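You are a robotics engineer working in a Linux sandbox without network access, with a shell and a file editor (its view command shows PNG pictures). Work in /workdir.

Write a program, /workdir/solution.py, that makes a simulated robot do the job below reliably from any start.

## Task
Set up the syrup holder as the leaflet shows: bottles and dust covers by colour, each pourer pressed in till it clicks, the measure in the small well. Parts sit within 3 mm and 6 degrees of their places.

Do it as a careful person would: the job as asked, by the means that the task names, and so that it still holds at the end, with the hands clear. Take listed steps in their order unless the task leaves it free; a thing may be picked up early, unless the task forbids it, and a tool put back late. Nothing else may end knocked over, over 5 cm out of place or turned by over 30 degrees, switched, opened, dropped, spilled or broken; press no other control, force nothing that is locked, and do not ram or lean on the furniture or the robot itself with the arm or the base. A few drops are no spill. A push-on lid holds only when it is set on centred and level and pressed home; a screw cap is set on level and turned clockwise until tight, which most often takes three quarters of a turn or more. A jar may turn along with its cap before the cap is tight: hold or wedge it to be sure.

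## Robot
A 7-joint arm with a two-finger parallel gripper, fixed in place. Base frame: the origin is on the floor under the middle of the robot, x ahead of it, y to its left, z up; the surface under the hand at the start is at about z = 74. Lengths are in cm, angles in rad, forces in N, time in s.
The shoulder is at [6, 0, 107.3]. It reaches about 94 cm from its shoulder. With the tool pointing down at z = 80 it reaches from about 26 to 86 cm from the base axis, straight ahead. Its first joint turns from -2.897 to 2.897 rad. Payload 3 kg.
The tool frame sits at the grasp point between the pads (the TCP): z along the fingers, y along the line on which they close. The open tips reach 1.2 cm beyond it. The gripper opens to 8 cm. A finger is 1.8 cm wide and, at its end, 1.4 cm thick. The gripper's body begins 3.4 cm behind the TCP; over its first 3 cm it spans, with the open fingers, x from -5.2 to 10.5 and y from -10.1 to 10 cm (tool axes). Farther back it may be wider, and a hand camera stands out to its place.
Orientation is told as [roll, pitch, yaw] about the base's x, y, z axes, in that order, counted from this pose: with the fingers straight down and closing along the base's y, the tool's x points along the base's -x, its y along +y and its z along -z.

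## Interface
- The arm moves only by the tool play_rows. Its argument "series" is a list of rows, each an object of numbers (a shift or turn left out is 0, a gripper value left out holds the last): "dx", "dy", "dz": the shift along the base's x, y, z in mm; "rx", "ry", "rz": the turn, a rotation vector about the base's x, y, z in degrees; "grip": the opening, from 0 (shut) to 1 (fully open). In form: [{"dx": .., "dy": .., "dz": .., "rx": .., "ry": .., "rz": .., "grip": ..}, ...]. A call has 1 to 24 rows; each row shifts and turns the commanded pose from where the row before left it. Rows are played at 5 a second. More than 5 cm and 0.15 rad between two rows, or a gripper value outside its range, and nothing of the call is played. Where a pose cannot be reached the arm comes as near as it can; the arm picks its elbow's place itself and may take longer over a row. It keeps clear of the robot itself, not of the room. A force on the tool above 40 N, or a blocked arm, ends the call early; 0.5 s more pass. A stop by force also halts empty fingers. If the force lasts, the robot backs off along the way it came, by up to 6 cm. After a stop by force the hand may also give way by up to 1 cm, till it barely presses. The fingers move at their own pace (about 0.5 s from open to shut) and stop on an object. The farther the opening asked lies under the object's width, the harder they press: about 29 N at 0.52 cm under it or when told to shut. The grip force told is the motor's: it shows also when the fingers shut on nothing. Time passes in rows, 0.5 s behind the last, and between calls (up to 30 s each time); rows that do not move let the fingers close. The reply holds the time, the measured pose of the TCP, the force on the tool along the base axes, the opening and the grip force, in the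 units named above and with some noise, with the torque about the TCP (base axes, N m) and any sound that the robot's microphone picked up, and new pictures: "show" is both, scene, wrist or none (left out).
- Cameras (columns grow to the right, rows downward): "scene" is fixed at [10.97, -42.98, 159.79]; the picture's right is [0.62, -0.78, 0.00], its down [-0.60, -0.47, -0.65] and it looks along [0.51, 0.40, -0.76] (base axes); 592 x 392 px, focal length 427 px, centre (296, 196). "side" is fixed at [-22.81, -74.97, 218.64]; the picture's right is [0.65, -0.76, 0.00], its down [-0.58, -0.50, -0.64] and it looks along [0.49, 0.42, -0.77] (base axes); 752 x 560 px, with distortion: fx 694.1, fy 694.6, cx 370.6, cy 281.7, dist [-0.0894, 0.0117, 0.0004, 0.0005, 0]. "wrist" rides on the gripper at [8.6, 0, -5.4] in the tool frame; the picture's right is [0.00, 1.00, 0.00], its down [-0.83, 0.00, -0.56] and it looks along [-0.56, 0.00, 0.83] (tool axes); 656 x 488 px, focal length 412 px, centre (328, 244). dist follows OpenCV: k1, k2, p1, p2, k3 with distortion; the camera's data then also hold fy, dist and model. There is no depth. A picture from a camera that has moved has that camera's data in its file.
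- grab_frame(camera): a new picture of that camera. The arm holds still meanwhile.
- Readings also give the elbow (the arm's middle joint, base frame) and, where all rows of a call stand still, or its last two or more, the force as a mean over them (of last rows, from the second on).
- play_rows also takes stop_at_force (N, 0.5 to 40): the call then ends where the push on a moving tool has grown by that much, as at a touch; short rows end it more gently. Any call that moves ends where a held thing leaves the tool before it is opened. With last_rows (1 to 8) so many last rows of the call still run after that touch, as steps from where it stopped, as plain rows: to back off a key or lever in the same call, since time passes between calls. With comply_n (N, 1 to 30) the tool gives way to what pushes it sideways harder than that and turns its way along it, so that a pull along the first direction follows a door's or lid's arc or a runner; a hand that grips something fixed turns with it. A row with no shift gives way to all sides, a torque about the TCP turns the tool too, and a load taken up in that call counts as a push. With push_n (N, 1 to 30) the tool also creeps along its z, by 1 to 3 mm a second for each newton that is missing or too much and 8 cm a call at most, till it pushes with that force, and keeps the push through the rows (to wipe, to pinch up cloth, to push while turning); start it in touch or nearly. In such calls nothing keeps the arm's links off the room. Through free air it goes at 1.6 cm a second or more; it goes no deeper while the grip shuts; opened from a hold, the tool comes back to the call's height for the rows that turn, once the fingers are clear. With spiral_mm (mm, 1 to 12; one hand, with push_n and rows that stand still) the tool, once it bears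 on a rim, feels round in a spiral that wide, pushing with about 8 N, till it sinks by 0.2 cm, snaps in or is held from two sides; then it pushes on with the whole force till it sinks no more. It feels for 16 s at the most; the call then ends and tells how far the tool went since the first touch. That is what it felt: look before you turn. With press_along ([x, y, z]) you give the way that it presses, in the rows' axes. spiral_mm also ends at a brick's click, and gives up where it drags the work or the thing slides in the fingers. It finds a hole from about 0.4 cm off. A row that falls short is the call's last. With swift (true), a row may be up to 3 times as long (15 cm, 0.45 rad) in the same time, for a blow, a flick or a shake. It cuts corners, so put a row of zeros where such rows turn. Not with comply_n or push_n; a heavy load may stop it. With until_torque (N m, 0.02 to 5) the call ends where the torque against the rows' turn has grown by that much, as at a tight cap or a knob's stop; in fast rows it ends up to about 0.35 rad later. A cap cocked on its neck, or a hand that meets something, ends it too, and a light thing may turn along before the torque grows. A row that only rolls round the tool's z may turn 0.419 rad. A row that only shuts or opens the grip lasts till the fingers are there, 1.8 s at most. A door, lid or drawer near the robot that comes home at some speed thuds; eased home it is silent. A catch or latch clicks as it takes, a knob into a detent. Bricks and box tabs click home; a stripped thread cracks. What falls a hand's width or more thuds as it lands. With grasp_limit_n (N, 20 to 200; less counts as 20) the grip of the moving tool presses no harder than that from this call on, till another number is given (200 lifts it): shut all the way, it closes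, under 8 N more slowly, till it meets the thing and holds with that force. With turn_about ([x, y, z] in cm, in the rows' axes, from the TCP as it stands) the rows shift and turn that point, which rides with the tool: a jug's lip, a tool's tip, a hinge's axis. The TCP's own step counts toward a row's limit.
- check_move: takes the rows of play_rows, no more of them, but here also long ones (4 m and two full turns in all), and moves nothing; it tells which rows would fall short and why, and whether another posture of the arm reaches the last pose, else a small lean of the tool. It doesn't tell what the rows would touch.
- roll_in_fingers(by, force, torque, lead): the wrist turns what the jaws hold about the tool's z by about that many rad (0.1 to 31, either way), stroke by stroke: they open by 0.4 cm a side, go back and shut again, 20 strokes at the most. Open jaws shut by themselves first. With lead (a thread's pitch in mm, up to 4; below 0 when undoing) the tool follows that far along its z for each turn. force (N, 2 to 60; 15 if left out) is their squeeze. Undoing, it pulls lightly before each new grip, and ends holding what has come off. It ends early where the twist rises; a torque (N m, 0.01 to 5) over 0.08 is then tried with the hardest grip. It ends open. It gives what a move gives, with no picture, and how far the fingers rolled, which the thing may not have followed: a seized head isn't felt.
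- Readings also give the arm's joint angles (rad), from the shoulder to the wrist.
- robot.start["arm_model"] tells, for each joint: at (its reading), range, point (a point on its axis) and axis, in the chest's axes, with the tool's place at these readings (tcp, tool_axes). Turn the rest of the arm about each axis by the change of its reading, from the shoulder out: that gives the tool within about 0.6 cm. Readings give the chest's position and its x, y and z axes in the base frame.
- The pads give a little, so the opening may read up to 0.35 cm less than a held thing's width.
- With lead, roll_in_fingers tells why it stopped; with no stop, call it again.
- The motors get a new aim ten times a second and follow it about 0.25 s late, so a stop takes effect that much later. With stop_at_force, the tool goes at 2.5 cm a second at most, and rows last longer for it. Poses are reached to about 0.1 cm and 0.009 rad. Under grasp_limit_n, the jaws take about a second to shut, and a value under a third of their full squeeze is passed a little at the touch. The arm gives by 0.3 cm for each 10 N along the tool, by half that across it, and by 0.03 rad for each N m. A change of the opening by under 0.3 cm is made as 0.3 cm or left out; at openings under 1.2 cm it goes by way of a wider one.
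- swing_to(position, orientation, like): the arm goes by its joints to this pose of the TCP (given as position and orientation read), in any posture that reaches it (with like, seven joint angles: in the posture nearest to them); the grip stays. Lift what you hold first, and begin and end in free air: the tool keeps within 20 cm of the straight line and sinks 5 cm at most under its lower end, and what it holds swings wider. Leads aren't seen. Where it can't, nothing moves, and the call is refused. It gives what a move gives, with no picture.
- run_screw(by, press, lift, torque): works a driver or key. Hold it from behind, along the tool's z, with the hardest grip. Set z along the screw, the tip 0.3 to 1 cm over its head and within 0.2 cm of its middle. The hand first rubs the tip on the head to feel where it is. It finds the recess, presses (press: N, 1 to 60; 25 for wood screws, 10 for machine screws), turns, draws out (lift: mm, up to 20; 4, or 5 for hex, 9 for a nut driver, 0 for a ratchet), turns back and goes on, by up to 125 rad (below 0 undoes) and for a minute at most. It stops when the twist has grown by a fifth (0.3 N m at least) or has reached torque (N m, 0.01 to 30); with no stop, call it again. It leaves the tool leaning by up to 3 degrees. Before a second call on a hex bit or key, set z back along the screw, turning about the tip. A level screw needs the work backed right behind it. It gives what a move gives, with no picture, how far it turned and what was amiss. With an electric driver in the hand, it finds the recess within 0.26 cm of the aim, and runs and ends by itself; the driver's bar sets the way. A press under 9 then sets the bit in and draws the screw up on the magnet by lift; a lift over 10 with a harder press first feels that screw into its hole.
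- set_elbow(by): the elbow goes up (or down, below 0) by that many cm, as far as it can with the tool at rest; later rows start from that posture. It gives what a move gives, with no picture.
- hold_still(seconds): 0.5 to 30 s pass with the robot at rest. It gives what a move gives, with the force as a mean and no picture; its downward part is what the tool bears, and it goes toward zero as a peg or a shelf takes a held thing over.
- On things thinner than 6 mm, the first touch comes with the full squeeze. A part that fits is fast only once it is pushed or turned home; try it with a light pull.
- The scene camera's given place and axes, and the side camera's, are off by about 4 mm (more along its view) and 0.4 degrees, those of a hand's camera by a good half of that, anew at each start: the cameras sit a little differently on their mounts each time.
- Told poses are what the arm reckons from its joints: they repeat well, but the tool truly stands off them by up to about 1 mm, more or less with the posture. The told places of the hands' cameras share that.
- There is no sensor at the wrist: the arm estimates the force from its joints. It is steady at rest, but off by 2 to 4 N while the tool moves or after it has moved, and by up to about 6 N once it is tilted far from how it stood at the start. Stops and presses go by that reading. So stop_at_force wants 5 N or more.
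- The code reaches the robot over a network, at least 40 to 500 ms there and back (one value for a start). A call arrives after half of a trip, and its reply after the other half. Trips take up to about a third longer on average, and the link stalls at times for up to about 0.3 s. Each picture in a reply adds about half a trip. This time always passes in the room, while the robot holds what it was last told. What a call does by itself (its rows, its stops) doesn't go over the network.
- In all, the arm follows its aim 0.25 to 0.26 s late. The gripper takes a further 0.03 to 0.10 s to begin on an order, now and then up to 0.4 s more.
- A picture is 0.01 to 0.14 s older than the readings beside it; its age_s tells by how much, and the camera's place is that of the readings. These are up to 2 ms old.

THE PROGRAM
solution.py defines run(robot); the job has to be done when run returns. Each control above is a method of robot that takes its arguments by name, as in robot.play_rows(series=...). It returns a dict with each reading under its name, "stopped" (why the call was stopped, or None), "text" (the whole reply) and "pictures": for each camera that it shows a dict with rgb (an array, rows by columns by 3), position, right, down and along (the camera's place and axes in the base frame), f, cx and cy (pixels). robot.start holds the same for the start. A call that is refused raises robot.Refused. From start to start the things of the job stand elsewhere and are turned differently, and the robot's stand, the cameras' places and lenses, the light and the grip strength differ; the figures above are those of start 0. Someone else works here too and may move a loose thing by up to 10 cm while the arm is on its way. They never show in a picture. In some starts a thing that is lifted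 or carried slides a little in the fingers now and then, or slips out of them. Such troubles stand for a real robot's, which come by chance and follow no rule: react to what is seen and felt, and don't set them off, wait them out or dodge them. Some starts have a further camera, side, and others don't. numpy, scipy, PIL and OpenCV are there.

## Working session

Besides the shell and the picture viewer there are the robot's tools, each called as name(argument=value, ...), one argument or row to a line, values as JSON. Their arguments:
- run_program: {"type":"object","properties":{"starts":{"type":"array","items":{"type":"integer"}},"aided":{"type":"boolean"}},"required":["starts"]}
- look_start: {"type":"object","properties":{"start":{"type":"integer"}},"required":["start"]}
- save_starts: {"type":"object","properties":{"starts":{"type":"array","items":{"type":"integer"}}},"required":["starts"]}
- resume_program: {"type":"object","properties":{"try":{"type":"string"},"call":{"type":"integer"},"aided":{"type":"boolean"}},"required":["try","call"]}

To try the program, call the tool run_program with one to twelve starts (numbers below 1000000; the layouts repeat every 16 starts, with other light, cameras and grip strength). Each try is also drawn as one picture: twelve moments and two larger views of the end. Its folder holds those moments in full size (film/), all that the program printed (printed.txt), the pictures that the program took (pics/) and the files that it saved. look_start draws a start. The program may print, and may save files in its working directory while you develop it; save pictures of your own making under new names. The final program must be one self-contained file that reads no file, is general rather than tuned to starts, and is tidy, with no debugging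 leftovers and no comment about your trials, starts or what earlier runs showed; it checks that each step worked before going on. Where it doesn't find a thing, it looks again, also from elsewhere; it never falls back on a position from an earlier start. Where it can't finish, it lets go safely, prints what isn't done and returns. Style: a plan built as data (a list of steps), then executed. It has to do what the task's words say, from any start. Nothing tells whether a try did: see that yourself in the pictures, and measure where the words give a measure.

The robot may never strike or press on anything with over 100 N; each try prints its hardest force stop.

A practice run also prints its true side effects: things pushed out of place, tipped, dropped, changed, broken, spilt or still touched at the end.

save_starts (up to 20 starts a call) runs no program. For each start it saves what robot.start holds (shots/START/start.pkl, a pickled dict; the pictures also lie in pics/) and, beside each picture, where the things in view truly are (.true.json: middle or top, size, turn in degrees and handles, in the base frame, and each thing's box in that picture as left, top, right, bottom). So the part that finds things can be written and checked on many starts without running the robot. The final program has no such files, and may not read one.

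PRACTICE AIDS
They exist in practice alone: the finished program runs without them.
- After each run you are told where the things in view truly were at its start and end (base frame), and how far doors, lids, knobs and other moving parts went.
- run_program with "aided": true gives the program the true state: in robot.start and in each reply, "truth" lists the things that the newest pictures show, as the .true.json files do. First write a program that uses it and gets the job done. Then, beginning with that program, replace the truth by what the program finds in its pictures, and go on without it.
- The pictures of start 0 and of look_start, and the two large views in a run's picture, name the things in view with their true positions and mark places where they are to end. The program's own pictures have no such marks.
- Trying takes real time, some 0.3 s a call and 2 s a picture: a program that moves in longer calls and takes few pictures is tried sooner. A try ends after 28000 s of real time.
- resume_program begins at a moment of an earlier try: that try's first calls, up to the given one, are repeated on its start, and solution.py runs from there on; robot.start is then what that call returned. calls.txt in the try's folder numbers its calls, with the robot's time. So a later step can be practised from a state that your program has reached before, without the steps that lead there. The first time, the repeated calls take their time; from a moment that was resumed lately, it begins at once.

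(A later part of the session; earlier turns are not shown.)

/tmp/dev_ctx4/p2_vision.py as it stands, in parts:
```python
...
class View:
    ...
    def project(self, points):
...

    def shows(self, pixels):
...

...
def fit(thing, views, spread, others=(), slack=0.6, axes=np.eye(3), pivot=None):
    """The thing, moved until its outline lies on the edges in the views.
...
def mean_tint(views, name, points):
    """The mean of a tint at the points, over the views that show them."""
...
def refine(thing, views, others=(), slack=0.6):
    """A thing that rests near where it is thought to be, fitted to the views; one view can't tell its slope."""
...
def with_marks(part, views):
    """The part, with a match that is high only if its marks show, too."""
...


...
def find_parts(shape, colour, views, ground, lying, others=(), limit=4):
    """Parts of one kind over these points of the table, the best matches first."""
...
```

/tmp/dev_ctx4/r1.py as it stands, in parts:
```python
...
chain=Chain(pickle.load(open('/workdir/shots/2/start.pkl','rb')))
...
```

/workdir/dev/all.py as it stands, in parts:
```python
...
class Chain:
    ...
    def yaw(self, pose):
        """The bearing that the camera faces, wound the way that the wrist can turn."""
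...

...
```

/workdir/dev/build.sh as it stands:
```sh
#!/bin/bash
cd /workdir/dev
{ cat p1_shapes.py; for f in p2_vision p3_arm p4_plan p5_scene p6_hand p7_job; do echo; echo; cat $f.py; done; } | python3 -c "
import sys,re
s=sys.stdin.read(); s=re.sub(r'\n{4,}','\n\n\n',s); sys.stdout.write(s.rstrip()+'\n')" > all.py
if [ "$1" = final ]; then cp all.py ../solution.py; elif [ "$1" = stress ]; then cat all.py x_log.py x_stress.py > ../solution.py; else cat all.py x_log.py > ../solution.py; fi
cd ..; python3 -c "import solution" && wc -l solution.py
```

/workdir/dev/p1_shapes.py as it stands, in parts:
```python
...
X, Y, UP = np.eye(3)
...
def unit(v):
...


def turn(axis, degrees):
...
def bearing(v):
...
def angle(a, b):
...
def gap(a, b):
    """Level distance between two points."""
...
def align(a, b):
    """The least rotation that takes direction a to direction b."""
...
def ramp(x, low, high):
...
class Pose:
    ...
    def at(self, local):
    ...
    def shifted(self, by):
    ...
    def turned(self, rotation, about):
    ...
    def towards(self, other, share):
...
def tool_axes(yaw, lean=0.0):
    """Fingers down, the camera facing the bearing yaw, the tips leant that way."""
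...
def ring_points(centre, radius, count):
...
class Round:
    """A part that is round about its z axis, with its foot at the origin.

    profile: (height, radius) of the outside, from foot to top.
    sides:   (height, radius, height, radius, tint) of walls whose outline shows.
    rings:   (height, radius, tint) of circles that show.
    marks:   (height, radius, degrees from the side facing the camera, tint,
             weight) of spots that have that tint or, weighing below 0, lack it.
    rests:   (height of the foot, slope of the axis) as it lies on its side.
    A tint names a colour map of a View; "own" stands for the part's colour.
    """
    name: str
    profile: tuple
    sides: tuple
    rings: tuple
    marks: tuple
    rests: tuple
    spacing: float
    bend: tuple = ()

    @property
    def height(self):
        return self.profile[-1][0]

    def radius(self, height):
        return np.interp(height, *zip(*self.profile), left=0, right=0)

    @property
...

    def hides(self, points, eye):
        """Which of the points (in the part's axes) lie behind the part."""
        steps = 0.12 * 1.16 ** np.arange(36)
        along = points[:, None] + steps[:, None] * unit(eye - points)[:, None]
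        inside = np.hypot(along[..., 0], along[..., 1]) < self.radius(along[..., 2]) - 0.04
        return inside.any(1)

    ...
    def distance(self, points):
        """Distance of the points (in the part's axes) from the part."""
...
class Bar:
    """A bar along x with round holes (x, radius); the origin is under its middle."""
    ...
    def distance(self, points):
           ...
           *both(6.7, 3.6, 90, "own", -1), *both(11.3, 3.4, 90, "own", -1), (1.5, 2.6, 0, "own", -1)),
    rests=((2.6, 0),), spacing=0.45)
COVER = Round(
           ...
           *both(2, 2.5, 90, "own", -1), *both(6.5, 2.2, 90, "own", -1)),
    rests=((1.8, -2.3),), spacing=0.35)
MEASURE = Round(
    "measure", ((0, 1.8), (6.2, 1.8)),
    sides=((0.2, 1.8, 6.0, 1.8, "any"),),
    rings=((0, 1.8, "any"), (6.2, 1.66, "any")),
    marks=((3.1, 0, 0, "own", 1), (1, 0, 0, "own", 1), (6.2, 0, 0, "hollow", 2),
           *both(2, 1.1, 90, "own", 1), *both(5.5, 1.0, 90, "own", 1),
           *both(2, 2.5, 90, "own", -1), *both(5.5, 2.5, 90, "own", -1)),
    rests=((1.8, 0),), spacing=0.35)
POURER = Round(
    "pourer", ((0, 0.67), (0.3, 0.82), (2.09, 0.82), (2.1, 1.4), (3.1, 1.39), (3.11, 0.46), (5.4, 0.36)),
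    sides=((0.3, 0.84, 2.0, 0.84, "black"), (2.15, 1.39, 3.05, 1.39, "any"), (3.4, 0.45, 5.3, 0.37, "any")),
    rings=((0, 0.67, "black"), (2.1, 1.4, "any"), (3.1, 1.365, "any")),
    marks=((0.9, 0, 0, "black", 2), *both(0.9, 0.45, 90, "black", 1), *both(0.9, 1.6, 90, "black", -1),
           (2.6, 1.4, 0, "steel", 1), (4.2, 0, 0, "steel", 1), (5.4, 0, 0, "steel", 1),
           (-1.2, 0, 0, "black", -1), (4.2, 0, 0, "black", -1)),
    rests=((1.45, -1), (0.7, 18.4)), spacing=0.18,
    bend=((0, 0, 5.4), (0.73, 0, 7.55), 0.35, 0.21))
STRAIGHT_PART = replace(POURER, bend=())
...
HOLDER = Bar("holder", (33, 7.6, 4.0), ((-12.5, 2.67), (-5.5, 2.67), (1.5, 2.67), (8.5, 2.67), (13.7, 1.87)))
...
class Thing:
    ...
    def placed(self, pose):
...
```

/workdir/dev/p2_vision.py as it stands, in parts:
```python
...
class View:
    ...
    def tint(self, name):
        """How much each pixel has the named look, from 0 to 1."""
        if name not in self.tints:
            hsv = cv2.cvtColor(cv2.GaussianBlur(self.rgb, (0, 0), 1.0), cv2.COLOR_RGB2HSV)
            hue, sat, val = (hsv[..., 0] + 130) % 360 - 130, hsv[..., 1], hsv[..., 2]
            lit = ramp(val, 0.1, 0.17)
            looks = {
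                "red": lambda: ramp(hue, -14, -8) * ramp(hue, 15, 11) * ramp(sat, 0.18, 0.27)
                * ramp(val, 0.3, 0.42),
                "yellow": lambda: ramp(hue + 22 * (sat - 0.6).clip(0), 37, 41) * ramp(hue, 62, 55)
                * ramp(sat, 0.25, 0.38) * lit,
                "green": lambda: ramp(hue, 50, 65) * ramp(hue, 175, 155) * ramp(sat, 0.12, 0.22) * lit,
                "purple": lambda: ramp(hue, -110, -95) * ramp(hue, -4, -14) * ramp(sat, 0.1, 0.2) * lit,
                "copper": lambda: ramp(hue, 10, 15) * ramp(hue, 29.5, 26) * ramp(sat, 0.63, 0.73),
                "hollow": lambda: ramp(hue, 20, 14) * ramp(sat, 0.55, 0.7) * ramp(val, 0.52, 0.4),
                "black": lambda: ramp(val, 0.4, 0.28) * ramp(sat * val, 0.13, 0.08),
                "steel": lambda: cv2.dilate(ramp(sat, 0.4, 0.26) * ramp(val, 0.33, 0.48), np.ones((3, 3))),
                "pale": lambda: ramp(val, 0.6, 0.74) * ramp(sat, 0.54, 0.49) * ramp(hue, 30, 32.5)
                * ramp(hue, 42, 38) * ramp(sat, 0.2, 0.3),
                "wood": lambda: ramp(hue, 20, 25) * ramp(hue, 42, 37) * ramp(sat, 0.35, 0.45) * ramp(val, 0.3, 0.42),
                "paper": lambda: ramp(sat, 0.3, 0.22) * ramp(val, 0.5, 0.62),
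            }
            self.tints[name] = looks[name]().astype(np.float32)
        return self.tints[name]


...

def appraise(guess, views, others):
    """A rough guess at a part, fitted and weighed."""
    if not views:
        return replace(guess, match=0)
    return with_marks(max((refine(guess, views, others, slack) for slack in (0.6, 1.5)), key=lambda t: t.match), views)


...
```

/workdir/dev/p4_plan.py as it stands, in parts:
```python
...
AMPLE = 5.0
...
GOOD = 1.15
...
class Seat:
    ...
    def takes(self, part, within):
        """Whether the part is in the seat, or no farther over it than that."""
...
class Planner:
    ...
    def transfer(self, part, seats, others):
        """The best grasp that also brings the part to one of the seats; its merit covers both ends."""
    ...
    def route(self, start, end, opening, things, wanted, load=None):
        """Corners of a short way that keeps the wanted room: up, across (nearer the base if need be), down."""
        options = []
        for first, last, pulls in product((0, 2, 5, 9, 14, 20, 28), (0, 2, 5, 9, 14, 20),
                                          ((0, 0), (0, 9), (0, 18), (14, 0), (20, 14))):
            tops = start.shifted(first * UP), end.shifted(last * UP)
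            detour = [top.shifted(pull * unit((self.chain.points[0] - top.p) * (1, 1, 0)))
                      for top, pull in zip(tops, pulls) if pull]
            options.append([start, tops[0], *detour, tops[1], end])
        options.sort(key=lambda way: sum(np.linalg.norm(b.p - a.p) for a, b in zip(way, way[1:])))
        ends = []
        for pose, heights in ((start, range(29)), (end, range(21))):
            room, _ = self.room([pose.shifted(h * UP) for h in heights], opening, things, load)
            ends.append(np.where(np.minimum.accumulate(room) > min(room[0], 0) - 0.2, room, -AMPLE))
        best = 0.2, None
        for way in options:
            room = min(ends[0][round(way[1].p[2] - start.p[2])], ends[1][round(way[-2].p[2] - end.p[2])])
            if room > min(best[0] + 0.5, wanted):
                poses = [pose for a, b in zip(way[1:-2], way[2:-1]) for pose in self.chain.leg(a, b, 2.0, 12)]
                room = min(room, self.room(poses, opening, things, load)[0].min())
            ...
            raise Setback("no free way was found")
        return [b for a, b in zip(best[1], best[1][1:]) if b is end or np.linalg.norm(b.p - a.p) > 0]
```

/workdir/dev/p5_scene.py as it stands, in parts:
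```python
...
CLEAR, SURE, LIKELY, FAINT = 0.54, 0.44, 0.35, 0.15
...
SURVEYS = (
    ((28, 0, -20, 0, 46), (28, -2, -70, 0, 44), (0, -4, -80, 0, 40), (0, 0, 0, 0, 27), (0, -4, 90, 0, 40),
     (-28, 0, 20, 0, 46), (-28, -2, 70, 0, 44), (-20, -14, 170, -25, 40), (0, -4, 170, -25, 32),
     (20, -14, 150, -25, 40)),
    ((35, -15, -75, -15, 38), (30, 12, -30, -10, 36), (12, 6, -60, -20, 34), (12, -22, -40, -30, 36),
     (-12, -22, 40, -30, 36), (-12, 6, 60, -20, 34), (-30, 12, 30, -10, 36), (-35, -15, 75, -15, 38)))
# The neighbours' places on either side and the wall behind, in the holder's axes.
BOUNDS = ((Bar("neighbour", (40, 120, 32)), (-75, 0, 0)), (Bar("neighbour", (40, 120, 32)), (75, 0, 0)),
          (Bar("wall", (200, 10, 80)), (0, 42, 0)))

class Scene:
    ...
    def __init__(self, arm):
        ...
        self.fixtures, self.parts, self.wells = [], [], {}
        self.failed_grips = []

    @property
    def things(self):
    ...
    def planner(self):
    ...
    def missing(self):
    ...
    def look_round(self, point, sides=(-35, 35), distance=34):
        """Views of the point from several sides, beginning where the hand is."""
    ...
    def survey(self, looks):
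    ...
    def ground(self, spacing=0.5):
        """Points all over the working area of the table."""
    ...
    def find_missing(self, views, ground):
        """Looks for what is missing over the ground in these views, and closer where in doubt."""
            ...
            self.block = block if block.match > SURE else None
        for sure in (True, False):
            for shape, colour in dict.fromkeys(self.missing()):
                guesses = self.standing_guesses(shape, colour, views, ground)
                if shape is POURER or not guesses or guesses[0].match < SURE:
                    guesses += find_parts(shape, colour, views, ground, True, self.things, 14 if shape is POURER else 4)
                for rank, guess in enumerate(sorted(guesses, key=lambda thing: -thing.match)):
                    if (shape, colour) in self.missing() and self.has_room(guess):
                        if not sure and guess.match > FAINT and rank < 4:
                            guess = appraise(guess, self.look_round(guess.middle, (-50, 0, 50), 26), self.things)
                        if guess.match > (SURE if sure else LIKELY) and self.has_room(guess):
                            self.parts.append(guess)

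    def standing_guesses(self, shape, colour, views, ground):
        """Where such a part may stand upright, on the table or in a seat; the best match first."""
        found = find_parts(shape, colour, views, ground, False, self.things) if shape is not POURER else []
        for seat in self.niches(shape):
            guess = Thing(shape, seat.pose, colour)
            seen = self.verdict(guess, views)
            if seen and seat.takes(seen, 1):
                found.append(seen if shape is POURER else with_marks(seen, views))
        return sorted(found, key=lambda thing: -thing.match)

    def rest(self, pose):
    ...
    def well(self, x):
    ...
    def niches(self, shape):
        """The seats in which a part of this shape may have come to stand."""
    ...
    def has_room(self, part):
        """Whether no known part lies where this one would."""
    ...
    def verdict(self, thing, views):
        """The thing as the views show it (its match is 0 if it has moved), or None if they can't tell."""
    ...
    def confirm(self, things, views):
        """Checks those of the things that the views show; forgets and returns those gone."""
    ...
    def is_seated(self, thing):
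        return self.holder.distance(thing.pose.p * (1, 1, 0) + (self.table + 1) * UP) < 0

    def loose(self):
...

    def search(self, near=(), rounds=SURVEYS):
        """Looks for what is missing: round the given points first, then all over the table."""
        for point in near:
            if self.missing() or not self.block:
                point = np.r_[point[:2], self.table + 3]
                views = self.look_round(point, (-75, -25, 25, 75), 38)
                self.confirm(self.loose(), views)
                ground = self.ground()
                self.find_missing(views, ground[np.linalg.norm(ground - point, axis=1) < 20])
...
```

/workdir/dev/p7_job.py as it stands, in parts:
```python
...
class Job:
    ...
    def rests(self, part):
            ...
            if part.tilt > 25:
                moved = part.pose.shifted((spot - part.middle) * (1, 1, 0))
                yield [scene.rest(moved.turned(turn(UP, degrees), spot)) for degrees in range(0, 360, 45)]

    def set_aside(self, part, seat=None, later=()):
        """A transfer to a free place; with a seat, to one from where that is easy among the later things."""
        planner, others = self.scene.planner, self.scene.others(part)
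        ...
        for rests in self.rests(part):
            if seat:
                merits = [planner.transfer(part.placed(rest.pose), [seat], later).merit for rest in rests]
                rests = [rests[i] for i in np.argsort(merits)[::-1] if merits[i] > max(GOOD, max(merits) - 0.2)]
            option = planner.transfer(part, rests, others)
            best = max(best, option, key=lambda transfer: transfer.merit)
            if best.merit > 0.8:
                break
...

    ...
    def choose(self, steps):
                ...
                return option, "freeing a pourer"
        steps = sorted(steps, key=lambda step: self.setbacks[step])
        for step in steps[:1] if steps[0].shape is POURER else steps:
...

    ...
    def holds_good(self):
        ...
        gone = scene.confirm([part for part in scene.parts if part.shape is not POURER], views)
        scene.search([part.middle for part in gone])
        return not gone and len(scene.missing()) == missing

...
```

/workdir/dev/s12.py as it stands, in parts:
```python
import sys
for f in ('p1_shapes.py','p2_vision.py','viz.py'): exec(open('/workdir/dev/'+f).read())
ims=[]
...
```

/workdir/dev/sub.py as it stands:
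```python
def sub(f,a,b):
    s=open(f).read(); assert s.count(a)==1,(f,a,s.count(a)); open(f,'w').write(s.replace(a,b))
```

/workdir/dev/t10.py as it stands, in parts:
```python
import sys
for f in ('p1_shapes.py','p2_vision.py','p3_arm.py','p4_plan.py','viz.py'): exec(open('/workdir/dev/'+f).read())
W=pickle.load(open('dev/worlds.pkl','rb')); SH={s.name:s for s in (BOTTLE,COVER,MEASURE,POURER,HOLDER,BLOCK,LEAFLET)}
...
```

View /workdir/v/a.png

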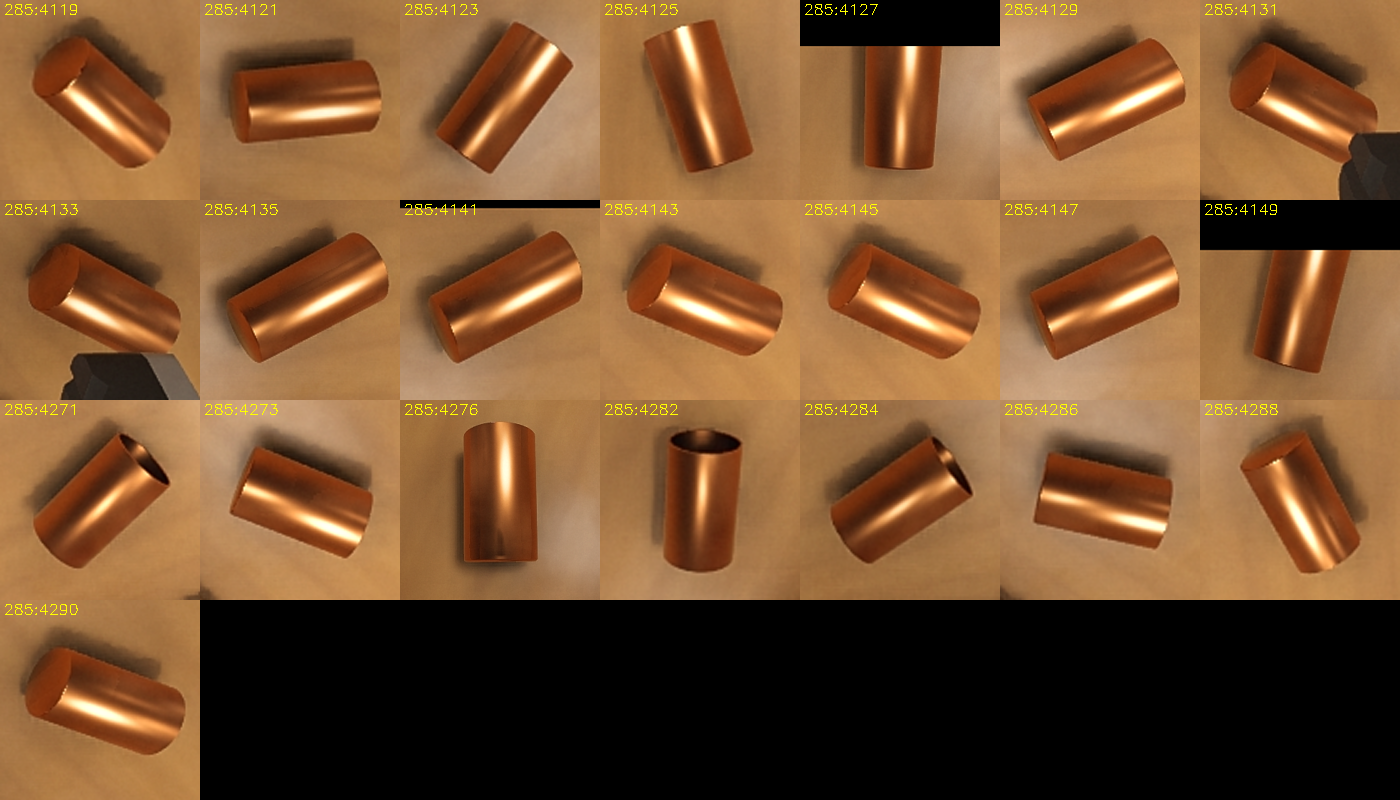

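```bash
cd /workdir/dev; python3 - <<'E'
from sub import sub
# shapes
sub('p1_shapes.py','''    rests:   (height of the foot, slope of the axis) as it lies on its side.
''','''    rests:   (height of the foot, slope of the axis) as it lies on its side.
    waist:   the height about which it looks most alike end for end.
''')
sub('p1_shapes.py','''    rests: tuple
    spacing: float
''','''    rests: tuple
    waist: float
    spacing: float
''')
sub('p1_shapes.py','rests=((2.6, 0),), spacing','rests=((2.6, 0),), waist=6.75, spacing')
sub('p1_shapes.py','rests=((1.8, -2.3),), spacing','rests=((1.8, -2.3),), waist=3.9, spacing')
sub('p1_shapes.py','rests=((1.8, 0),), spacing','rests=((1.8, 0),), waist=3.1, spacing')
sub('p1_shapes.py','rests=((1.45, -1), (0.7, 18.4)), spacing','rests=((1.45, -1), (0.7, 18.4)), waist=2.6, spacing')
sub('p1_shapes.py','''    def hides(self, points, eye):
        """Which of the points (in the part's axes) lie behind the part."""''','''    def lying(self, pose, spot):
        """The pose nearest to this one in which the part lies at rest, with its middle over the spot."""
        foot, slope = min(self.rests, key=lambda rest: abs(90 - rest[1] - angle(pose.axis, UP)))
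        axis = turn(UP, bearing(pose.axis)) @ turn(Y, -slope) @ X
        return Pose(spot + foot * UP - self.height / 2 * axis * (1, 1, 0), align(pose.axis, axis) @ pose.R)

    def hides(self, points, eye):
        """Which of the points (in the part's axes) lie behind the part."""''')
# vision
sub('p2_vision.py','''                "black": lambda''','''                "dark": lambda: ramp(val, 0.38, 0.3),
                "black": lambda''')
sub('p2_vision.py','''def appraise(guess, views, others):
    """A rough guess at a part, fitted and weighed."""
    if not views:
        return replace(guess, match=0)
    return with_marks(max((refine(guess, views, others, slack) for slack in (0.6, 1.5)), key=lambda t: t.match), views)
''','''def right_way_round(part, views, others):
    """The lying part or its reverse: the measure's mouth is its dark end, the rest tell by their outlines."""
    reverse = part.placed(part.pose.turned(turn(UP, 180), part.pose.at(part.shape.waist * UP)))
    if part.shape is not MEASURE:
        return max(part, refine(reverse, views, others), key=lambda thing: thing.match)
    evidence = 0
    for view, (height, outward) in product(views, ((MEASURE.height, 1), (0, -1))):
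        end = part.pose.at(ring_points(height * UP, 1.1, 8)[0])
        facing = outward * part.pose.axis @ unit(view.camera.p - end.mean(0))
        if facing > 0.15 and view.shows(view.project(end)[0]).all():
            evidence += outward * facing * (mean_tint([view], "dark", end).mean() - 0.3)
    return part if evidence >= 0 else reverse


def appraise(guess, views, others, propped=False):
    """A rough guess at a part, fitted and weighed; with propped, it may also lean on something."""
    if not views:
        return replace(guess, match=0)
    part = max((refine(guess, views, others, slack) for slack in (0.6, 1.5)), key=lambda thing: thing.match)
    if propped and len(views) > 1:
        plain = replace(part, shape=STRAIGHT_PART) if part.shape is POURER else part
        for slope in (0, 20, -20):
            spin = turn(np.cross(part.pose.axis, UP), slope)
            leant = fit(plain.placed(part.pose.turned(spin, part.middle)), views, (2, 2, 2, 15, 15, 15), others, 1.2)
            leant = refine(leant, views, others)
            guess = max(guess, leant, key=lambda thing: thing.match) if slope else leant
        part = guess if guess.match > part.match + 0.08 else part
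    if part.tilt > 45 and part.shape is not POURER:
        part = right_way_round(part, views, others)
    return with_marks(part, views)
''')
# planner
sub('p4_plan.py','''        options = []
        for first, last, pulls in product((0, 2, 5, 9, 14, 20, 28), (0, 2, 5, 9, 14, 20),
                                          ((0, 0), (0, 9), (0, 18), (14, 0), (20, 14))):
            tops = start.shifted(first * UP), end.shifted(last * UP)
            detour = [top.shifted(pull * unit((self.chain.points[0] - top.p) * (1, 1, 0)))
                      for top, pull in zip(tops, pulls) if pull]
            options.append([start, tops[0], *detour, tops[1], end])
        options.sort(key=lambda way: sum(np.linalg.norm(b.p - a.p) for a, b in zip(way, way[1:])))
        ends = []
        for pose, heights in ((start, range(29)), (end, range(21))):
            room, _ = self.room([pose.shifted(h * UP) for h in heights], opening, things, load)
            ends.append(np.where(np.minimum.accumulate(room) > min(room[0], 0) - 0.2, room, -AMPLE))
        best = 0.2, None
        for way in options:
            room = min(ends[0][round(way[1].p[2] - start.p[2])], ends[1][round(way[-2].p[2] - end.p[2])])
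            if room > min(best[0] + 0.5, wanted):
''','''        def climbs(pose, top, heights):
            """Poses on the way from pose to top that are these heights up, each with its room."""
            poses = [pose.towards(top, h / heights[-1]) for h in range(heights[-1] + 1)]
            room, _ = self.room(poses, opening, things, load)
            free = np.minimum.accumulate(room) > min(room[0], 0) - 0.2
            return [(poses[h], room[h]) for h in heights if free[h]]

        rises = climbs(start, start.shifted(28 * UP), (0, 2, 5, 9, 14, 20, 28))
        if len(rises) < 5:
            rises += climbs(start, Pose(start.p + 20 * UP, tool_axes(self.chain.yaw(start))), (9, 14, 20))
        options = []
        for (first, room), (last, more_room), pulls in product(
                rises, climbs(end, end.shifted(20 * UP), (0, 2, 5, 9, 14, 20)),
                ((0, 0), (0, 9), (0, 18), (14, 0), (20, 14))):
            detour = [top.shifted(pull * unit((self.chain.points[0] - top.p) * (1, 1, 0)))
                      for top, pull in zip((first, last), pulls) if pull]
            options.append((min(room, more_room), [start, first, *detour, last, end]))
        options.sort(key=lambda option: sum(np.linalg.norm(b.p - a.p) for a, b in zip(option[1], option[1][1:])))
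        best = 0.2, None
        for room, way in options:
            if room > min(best[0] + 0.5, wanted):
''')
sub('p4_plan.py','if b is end or np.linalg.norm(b.p - a.p) > 0]','if b is end or np.linalg.norm(b.p - a.p) > 0.01]')
# scene
sub('p5_scene.py','''# The neighbours' places on either side and the wall behind, in the holder's axes.
BOUNDS = ((Bar("neighbour", (40, 120, 32)), (-75, 0, 0)), (Bar("neighbour", (40, 120, 32)), (75, 0, 0)),
          (Bar("wall", (200, 10, 80)), (0, 42, 0)))''','''# The neighbours' places on either side, the wall behind and the holder's screwed-down tabs, in its axes.
BOUNDS = ((Bar("neighbour", (40, 120, 32)), (-75, 0, 0)), (Bar("neighbour", (40, 120, 32)), (75, 0, 0)),
          (Bar("wall", (200, 10, 80)), (0, 42, 0)), (Bar("tabs", (37.2, 2.0, 0.5)), (0, 0, 0)))''')
sub('p5_scene.py','''        self.failed_grips = []
''','''        self.failed_grips = []
        self.given_up = 0
''')
sub('p5_scene.py','''        for sure in (True, False):
            for shape, colour in dict.fromkeys(self.missing()):
                guesses = self.standing_guesses(shape, colour, views, ground)
                if shape is POURER or not guesses or guesses[0].match < SURE:
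                    guesses += find_parts(shape, colour, views, ground, True, self.things, 14 if shape is POURER else 4)
                for rank, guess in enumerate(sorted(guesses, key=lambda thing: -thing.match)):
                    if (shape, colour) in self.missing() and self.has_room(guess):
                        if not sure and guess.match > FAINT and rank < 4:
                            guess = appraise(guess, self.look_round(guess.middle, (-50, 0, 50), 26), self.things)
                        if guess.match > (SURE if sure else LIKELY) and self.has_room(guess):
                            self.parts.append(guess)

    def standing_guesses(self, shape, colour, views, ground):
        """Where such a part may stand upright, on the table or in a seat; the best match first."""
        found = find_parts(shape, colour, views, ground, False, self.things) if shape is not POURER else []
        for seat in self.niches(shape):
            guess = Thing(shape, seat.pose, colour)
            seen = self.verdict(guess, views)
            if seen and seat.takes(seen, 1):
                found.append(seen if shape is POURER else with_marks(seen, views))
        return sorted(found, key=lambda thing: -thing.match)
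''','''        for sure, levels in ((True, [ground]), (False, [ground, self.perches(ground)])):
            for shape, colour in dict.fromkeys(self.missing()):
                for rank, guess in enumerate(self.guesses(shape, colour, views, levels)):
                    if (shape, colour) in self.missing() and self.has_room(guess):
                        if not sure and guess.match > FAINT and rank < 4:
                            guess = appraise(guess, self.look_round(guess.middle, (-50, 0, 50), 26), self.things, True)
                        if guess.match > (SURE if sure else LIKELY) and self.has_room(guess):
                            self.parts.append(guess)

    def perches(self, ground):
        """Those of the points of the table that lie by the holder or the block, raised to their tops."""
        return np.vstack([ground[bar.distance(ground) < 4] + bar.shape.height * UP
                          for bar in (self.holder, self.block) if bar])

    def guesses(self, shape, colour, views, levels):
        """Where such a part may be, in a seat or else on these levels; the best match first."""
        found = []
        for seat in self.niches(shape):
            seen = self.verdict(Thing(shape, seat.pose, colour), views)
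            if seen and seat.takes(seen, 1):
                found.append(seen if shape is POURER else with_marks(seen, views))
        for lying, level in product((False, True), levels):
            if shape is POURER and lying:
                found += find_parts(shape, colour, views, level, lying, self.things, 14)
            elif shape is not POURER and all(guess.match < CLEAR for guess in found):
                found += find_parts(shape, colour, views, level, lying, self.things)
        return sorted(found, key=lambda thing: -thing.match)
''')
sub('p5_scene.py','''        return self.holder.distance(thing.pose.p * (1, 1, 0) + (self.table + 1) * UP) < 0
''','''        return thing.tilt < 12 and any(gap(thing.pose.p, self.well(x).pose.p) < 1 for x, _ in HOLDER.holes)
''')
sub('p5_scene.py','''    def search(self, near=(), rounds=SURVEYS):
        """Looks for what is missing: round the given points first, then all over the table."""
        for point in near:
            if self.missing() or not self.block:''','''    def lack(self):
        return len(self.missing()) + (not self.block)

    def search(self, near=(), rounds=SURVEYS):
        """Looks for what has gone missing since the last search: round the points first, then all over."""
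        for point in near:
            if self.lack() > self.given_up:''')
sub('p5_scene.py','''            if self.missing() or not self.block:
                views = self.survey(looks)
                self.confirm(self.loose(), views)
                self.find_missing(views, self.ground())
''','''            if self.lack() > self.given_up:
                views = self.survey(looks)
                self.confirm(self.loose(), views)
                self.find_missing(views, self.ground())
        self.given_up = self.lack()
''')
# job
sub('p7_job.py','''                moved = part.pose.shifted((spot - part.middle) * (1, 1, 0))
                yield [scene.rest(moved.turned(turn(UP, degrees), spot)) for degrees in range(0, 360, 45)]''','''                lying = part.shape.lying(part.pose, spot)
                yield [scene.rest(lying.turned(turn(UP, degrees), spot)) for degrees in range(0, 360, 45)]''')
sub('p7_job.py','''        """A transfer to a free place; with a seat, to one from where that is easy among the later things."""''','''        """A transfer to a free place; with a seat, its merit covers going on to that among the later things."""''')
sub('p7_job.py','''            if seat:
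                merits = [planner.transfer(part.placed(rest.pose), [seat], later).merit for rest in rests]
                rests = [rests[i] for i in np.argsort(merits)[::-1] if merits[i] > max(GOOD, max(merits) - 0.2)]
            option = planner.transfer(part, rests, others)
            best = max(best, option, key=lambda transfer: transfer.merit)
            if best.merit > 0.8:''','''            onward = AMPLE
            if seat:
                merits = [planner.transfer(part.placed(rest.pose), [seat], later).merit - 0.25 for rest in rests]
                onward = max(merits)
                rests = [rests[i] for i in np.argsort(merits)[::-1] if merits[i] > max(onward - 0.2, best.merit, 0)]
            option = planner.transfer(part, rests, others)
            best = max(best, replace(option, merit=min(option.merit, onward)), key=lambda transfer: transfer.merit)
            if best.merit > 0.9:''')
sub('p7_job.py','self.setbacks[step])','self.setbacks[step] // 3)')
sub('p7_job.py','''        scene.search([part.middle for part in gone])
        return''','''        scene.given_up = 0
        scene.search([part.middle for part in gone])
        return''')
E
./build.sh; python3 r1.py | tail -3 | head -2; cat w1.py
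```

```text
1925 solution.py
[array([ 91.33,  19.22, 104.25]), array([ 77.67,  16.15, 104.25]), array([ 71.49, -18.53, 115.99]), array([ 71.49, -18.53,  95.99])]
4.374862909317017
"""finder regression on recorded surveys -> worlds2"""
import sys
exec(open('/workdir/dev/all.py').read()); exec(open('/workdir/dev/viz.py').read())
class FakeRobot: start=pickle.load(open('/workdir/shots/2/start.pkl','rb'))
for k in map(int,sys.argv[1:]):
    t0=time.time(); V,T,H=loadcal(k); sc=Scene(Arm(FakeRobot)); sc.holder=H; sc.table=H.pose.p[2]; asked=[]
    sc.look_round=lambda p,*a: asked.append(p) or []
    sc.fixtures=[H,find_leaflet(V,H)]+[Thing(bar,H.pose@Pose(np.array(at,float))) for bar,at in BOUNDS]
    sc.wells=well_colours(H,V); sc.bare=bare_spots(sc.ground(3.0),V); sc.find_missing(V,sc.ground())
    E=[np.linalg.norm(truth_of(p,dict(truth=T))[0]) for p in sc.parts]
    print(k,len(V),'missing',[(a.name,b) for a,b in sc.missing()],'asked',len(asked),'worst err',np.round(max(E),2),'min m',{n:round(min(p.match for p in sc.parts if p.shape.name==n),2) for n in dict.fromkeys(p.shape.name for p in sc.parts)},len(sc.bare),round(time.time()-t0),flush=True)
    pickle.dump(dict(things=[(t.shape.name,t.colour,t.pose.p,t.pose.R) for t in sc.things if t.shape.name in SH],bare=sc.bare,wells=sc.wells),open(f'/workdir/dev/world{k}.pkl','wb'))
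```

```bash
cd /workdir; ls; ls dev; wc -l dev/p*.py; cat dev/build.sh
```

```text
dev
mont.py
pics
runs
shots
solution.py
start0
tr.py
v
all.py
base0.py
build.sh
cal.pkl
cal_old.pkl
camutil.py
colstat.py
dl.py
h1.py
h2.py
h3.py
h4.py
h5.py
h6.py
h7.py
l.sh
p.sh
p1_shapes.py
p2_vision.py
p3_arm.py
p4_plan.py
p5_scene.py
p6_hand.py
p7_job.py
r1.py
r2.py
r3.py
s1.py
s10.py
s11.py
s12.py
s13.py
s2.py
s3.py
s4.py
s5.py
s6.py
s7.py
s8.py
s9.py
sub.py
t1.py
t10.py
t11.py
t12.py
t12b.py
t13.py
t14.py
t2.py
t3.py
t4.py
t5.py
t6.py
t7.py
t8.py
t9.py
viz.py
w1.py
w2.py
w3.py
world0.pkl
world1.pkl
world10.pkl
world11.pkl
world12.pkl
world13.pkl
world14.pkl
world15.pkl
world2.pkl
world3.pkl
world4.pkl
world5.pkl
world6.pkl
world7.pkl
world8.pkl
world9.pkl
worlds.pkl
x_log.py
x_stress.py
x_survey.py
  343 dev/p1_shapes.py
  459 dev/p2_vision.py
  140 dev/p3_arm.py
  271 dev/p4_plan.py
  245 dev/p5_scene.py
  180 dev/p6_hand.py
  217 dev/p7_job.py
 1855 total
#!/bin/bash
cd /workdir/dev
{ cat p1_shapes.py; for f in p2_vision p3_arm p4_plan p5_scene p6_hand p7_job; do echo; echo; cat $f.py; done; } | python3 -c "
import sys,re
s=sys.stdin.read(); s=re.sub(r'\n{4,}','\n\n\n',s); sys.stdout.write(s.rstrip()+'\n')" > all.py
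if [ "$1" = final ]; then cp all.py ../solution.py; elif [ "$1" = stress ]; then cat all.py x_log.py x_stress.py > ../solution.py; else cat all.py x_log.py > ../solution.py; fi
cd ..; python3 -c "import solution" && wc -l solution.py
```

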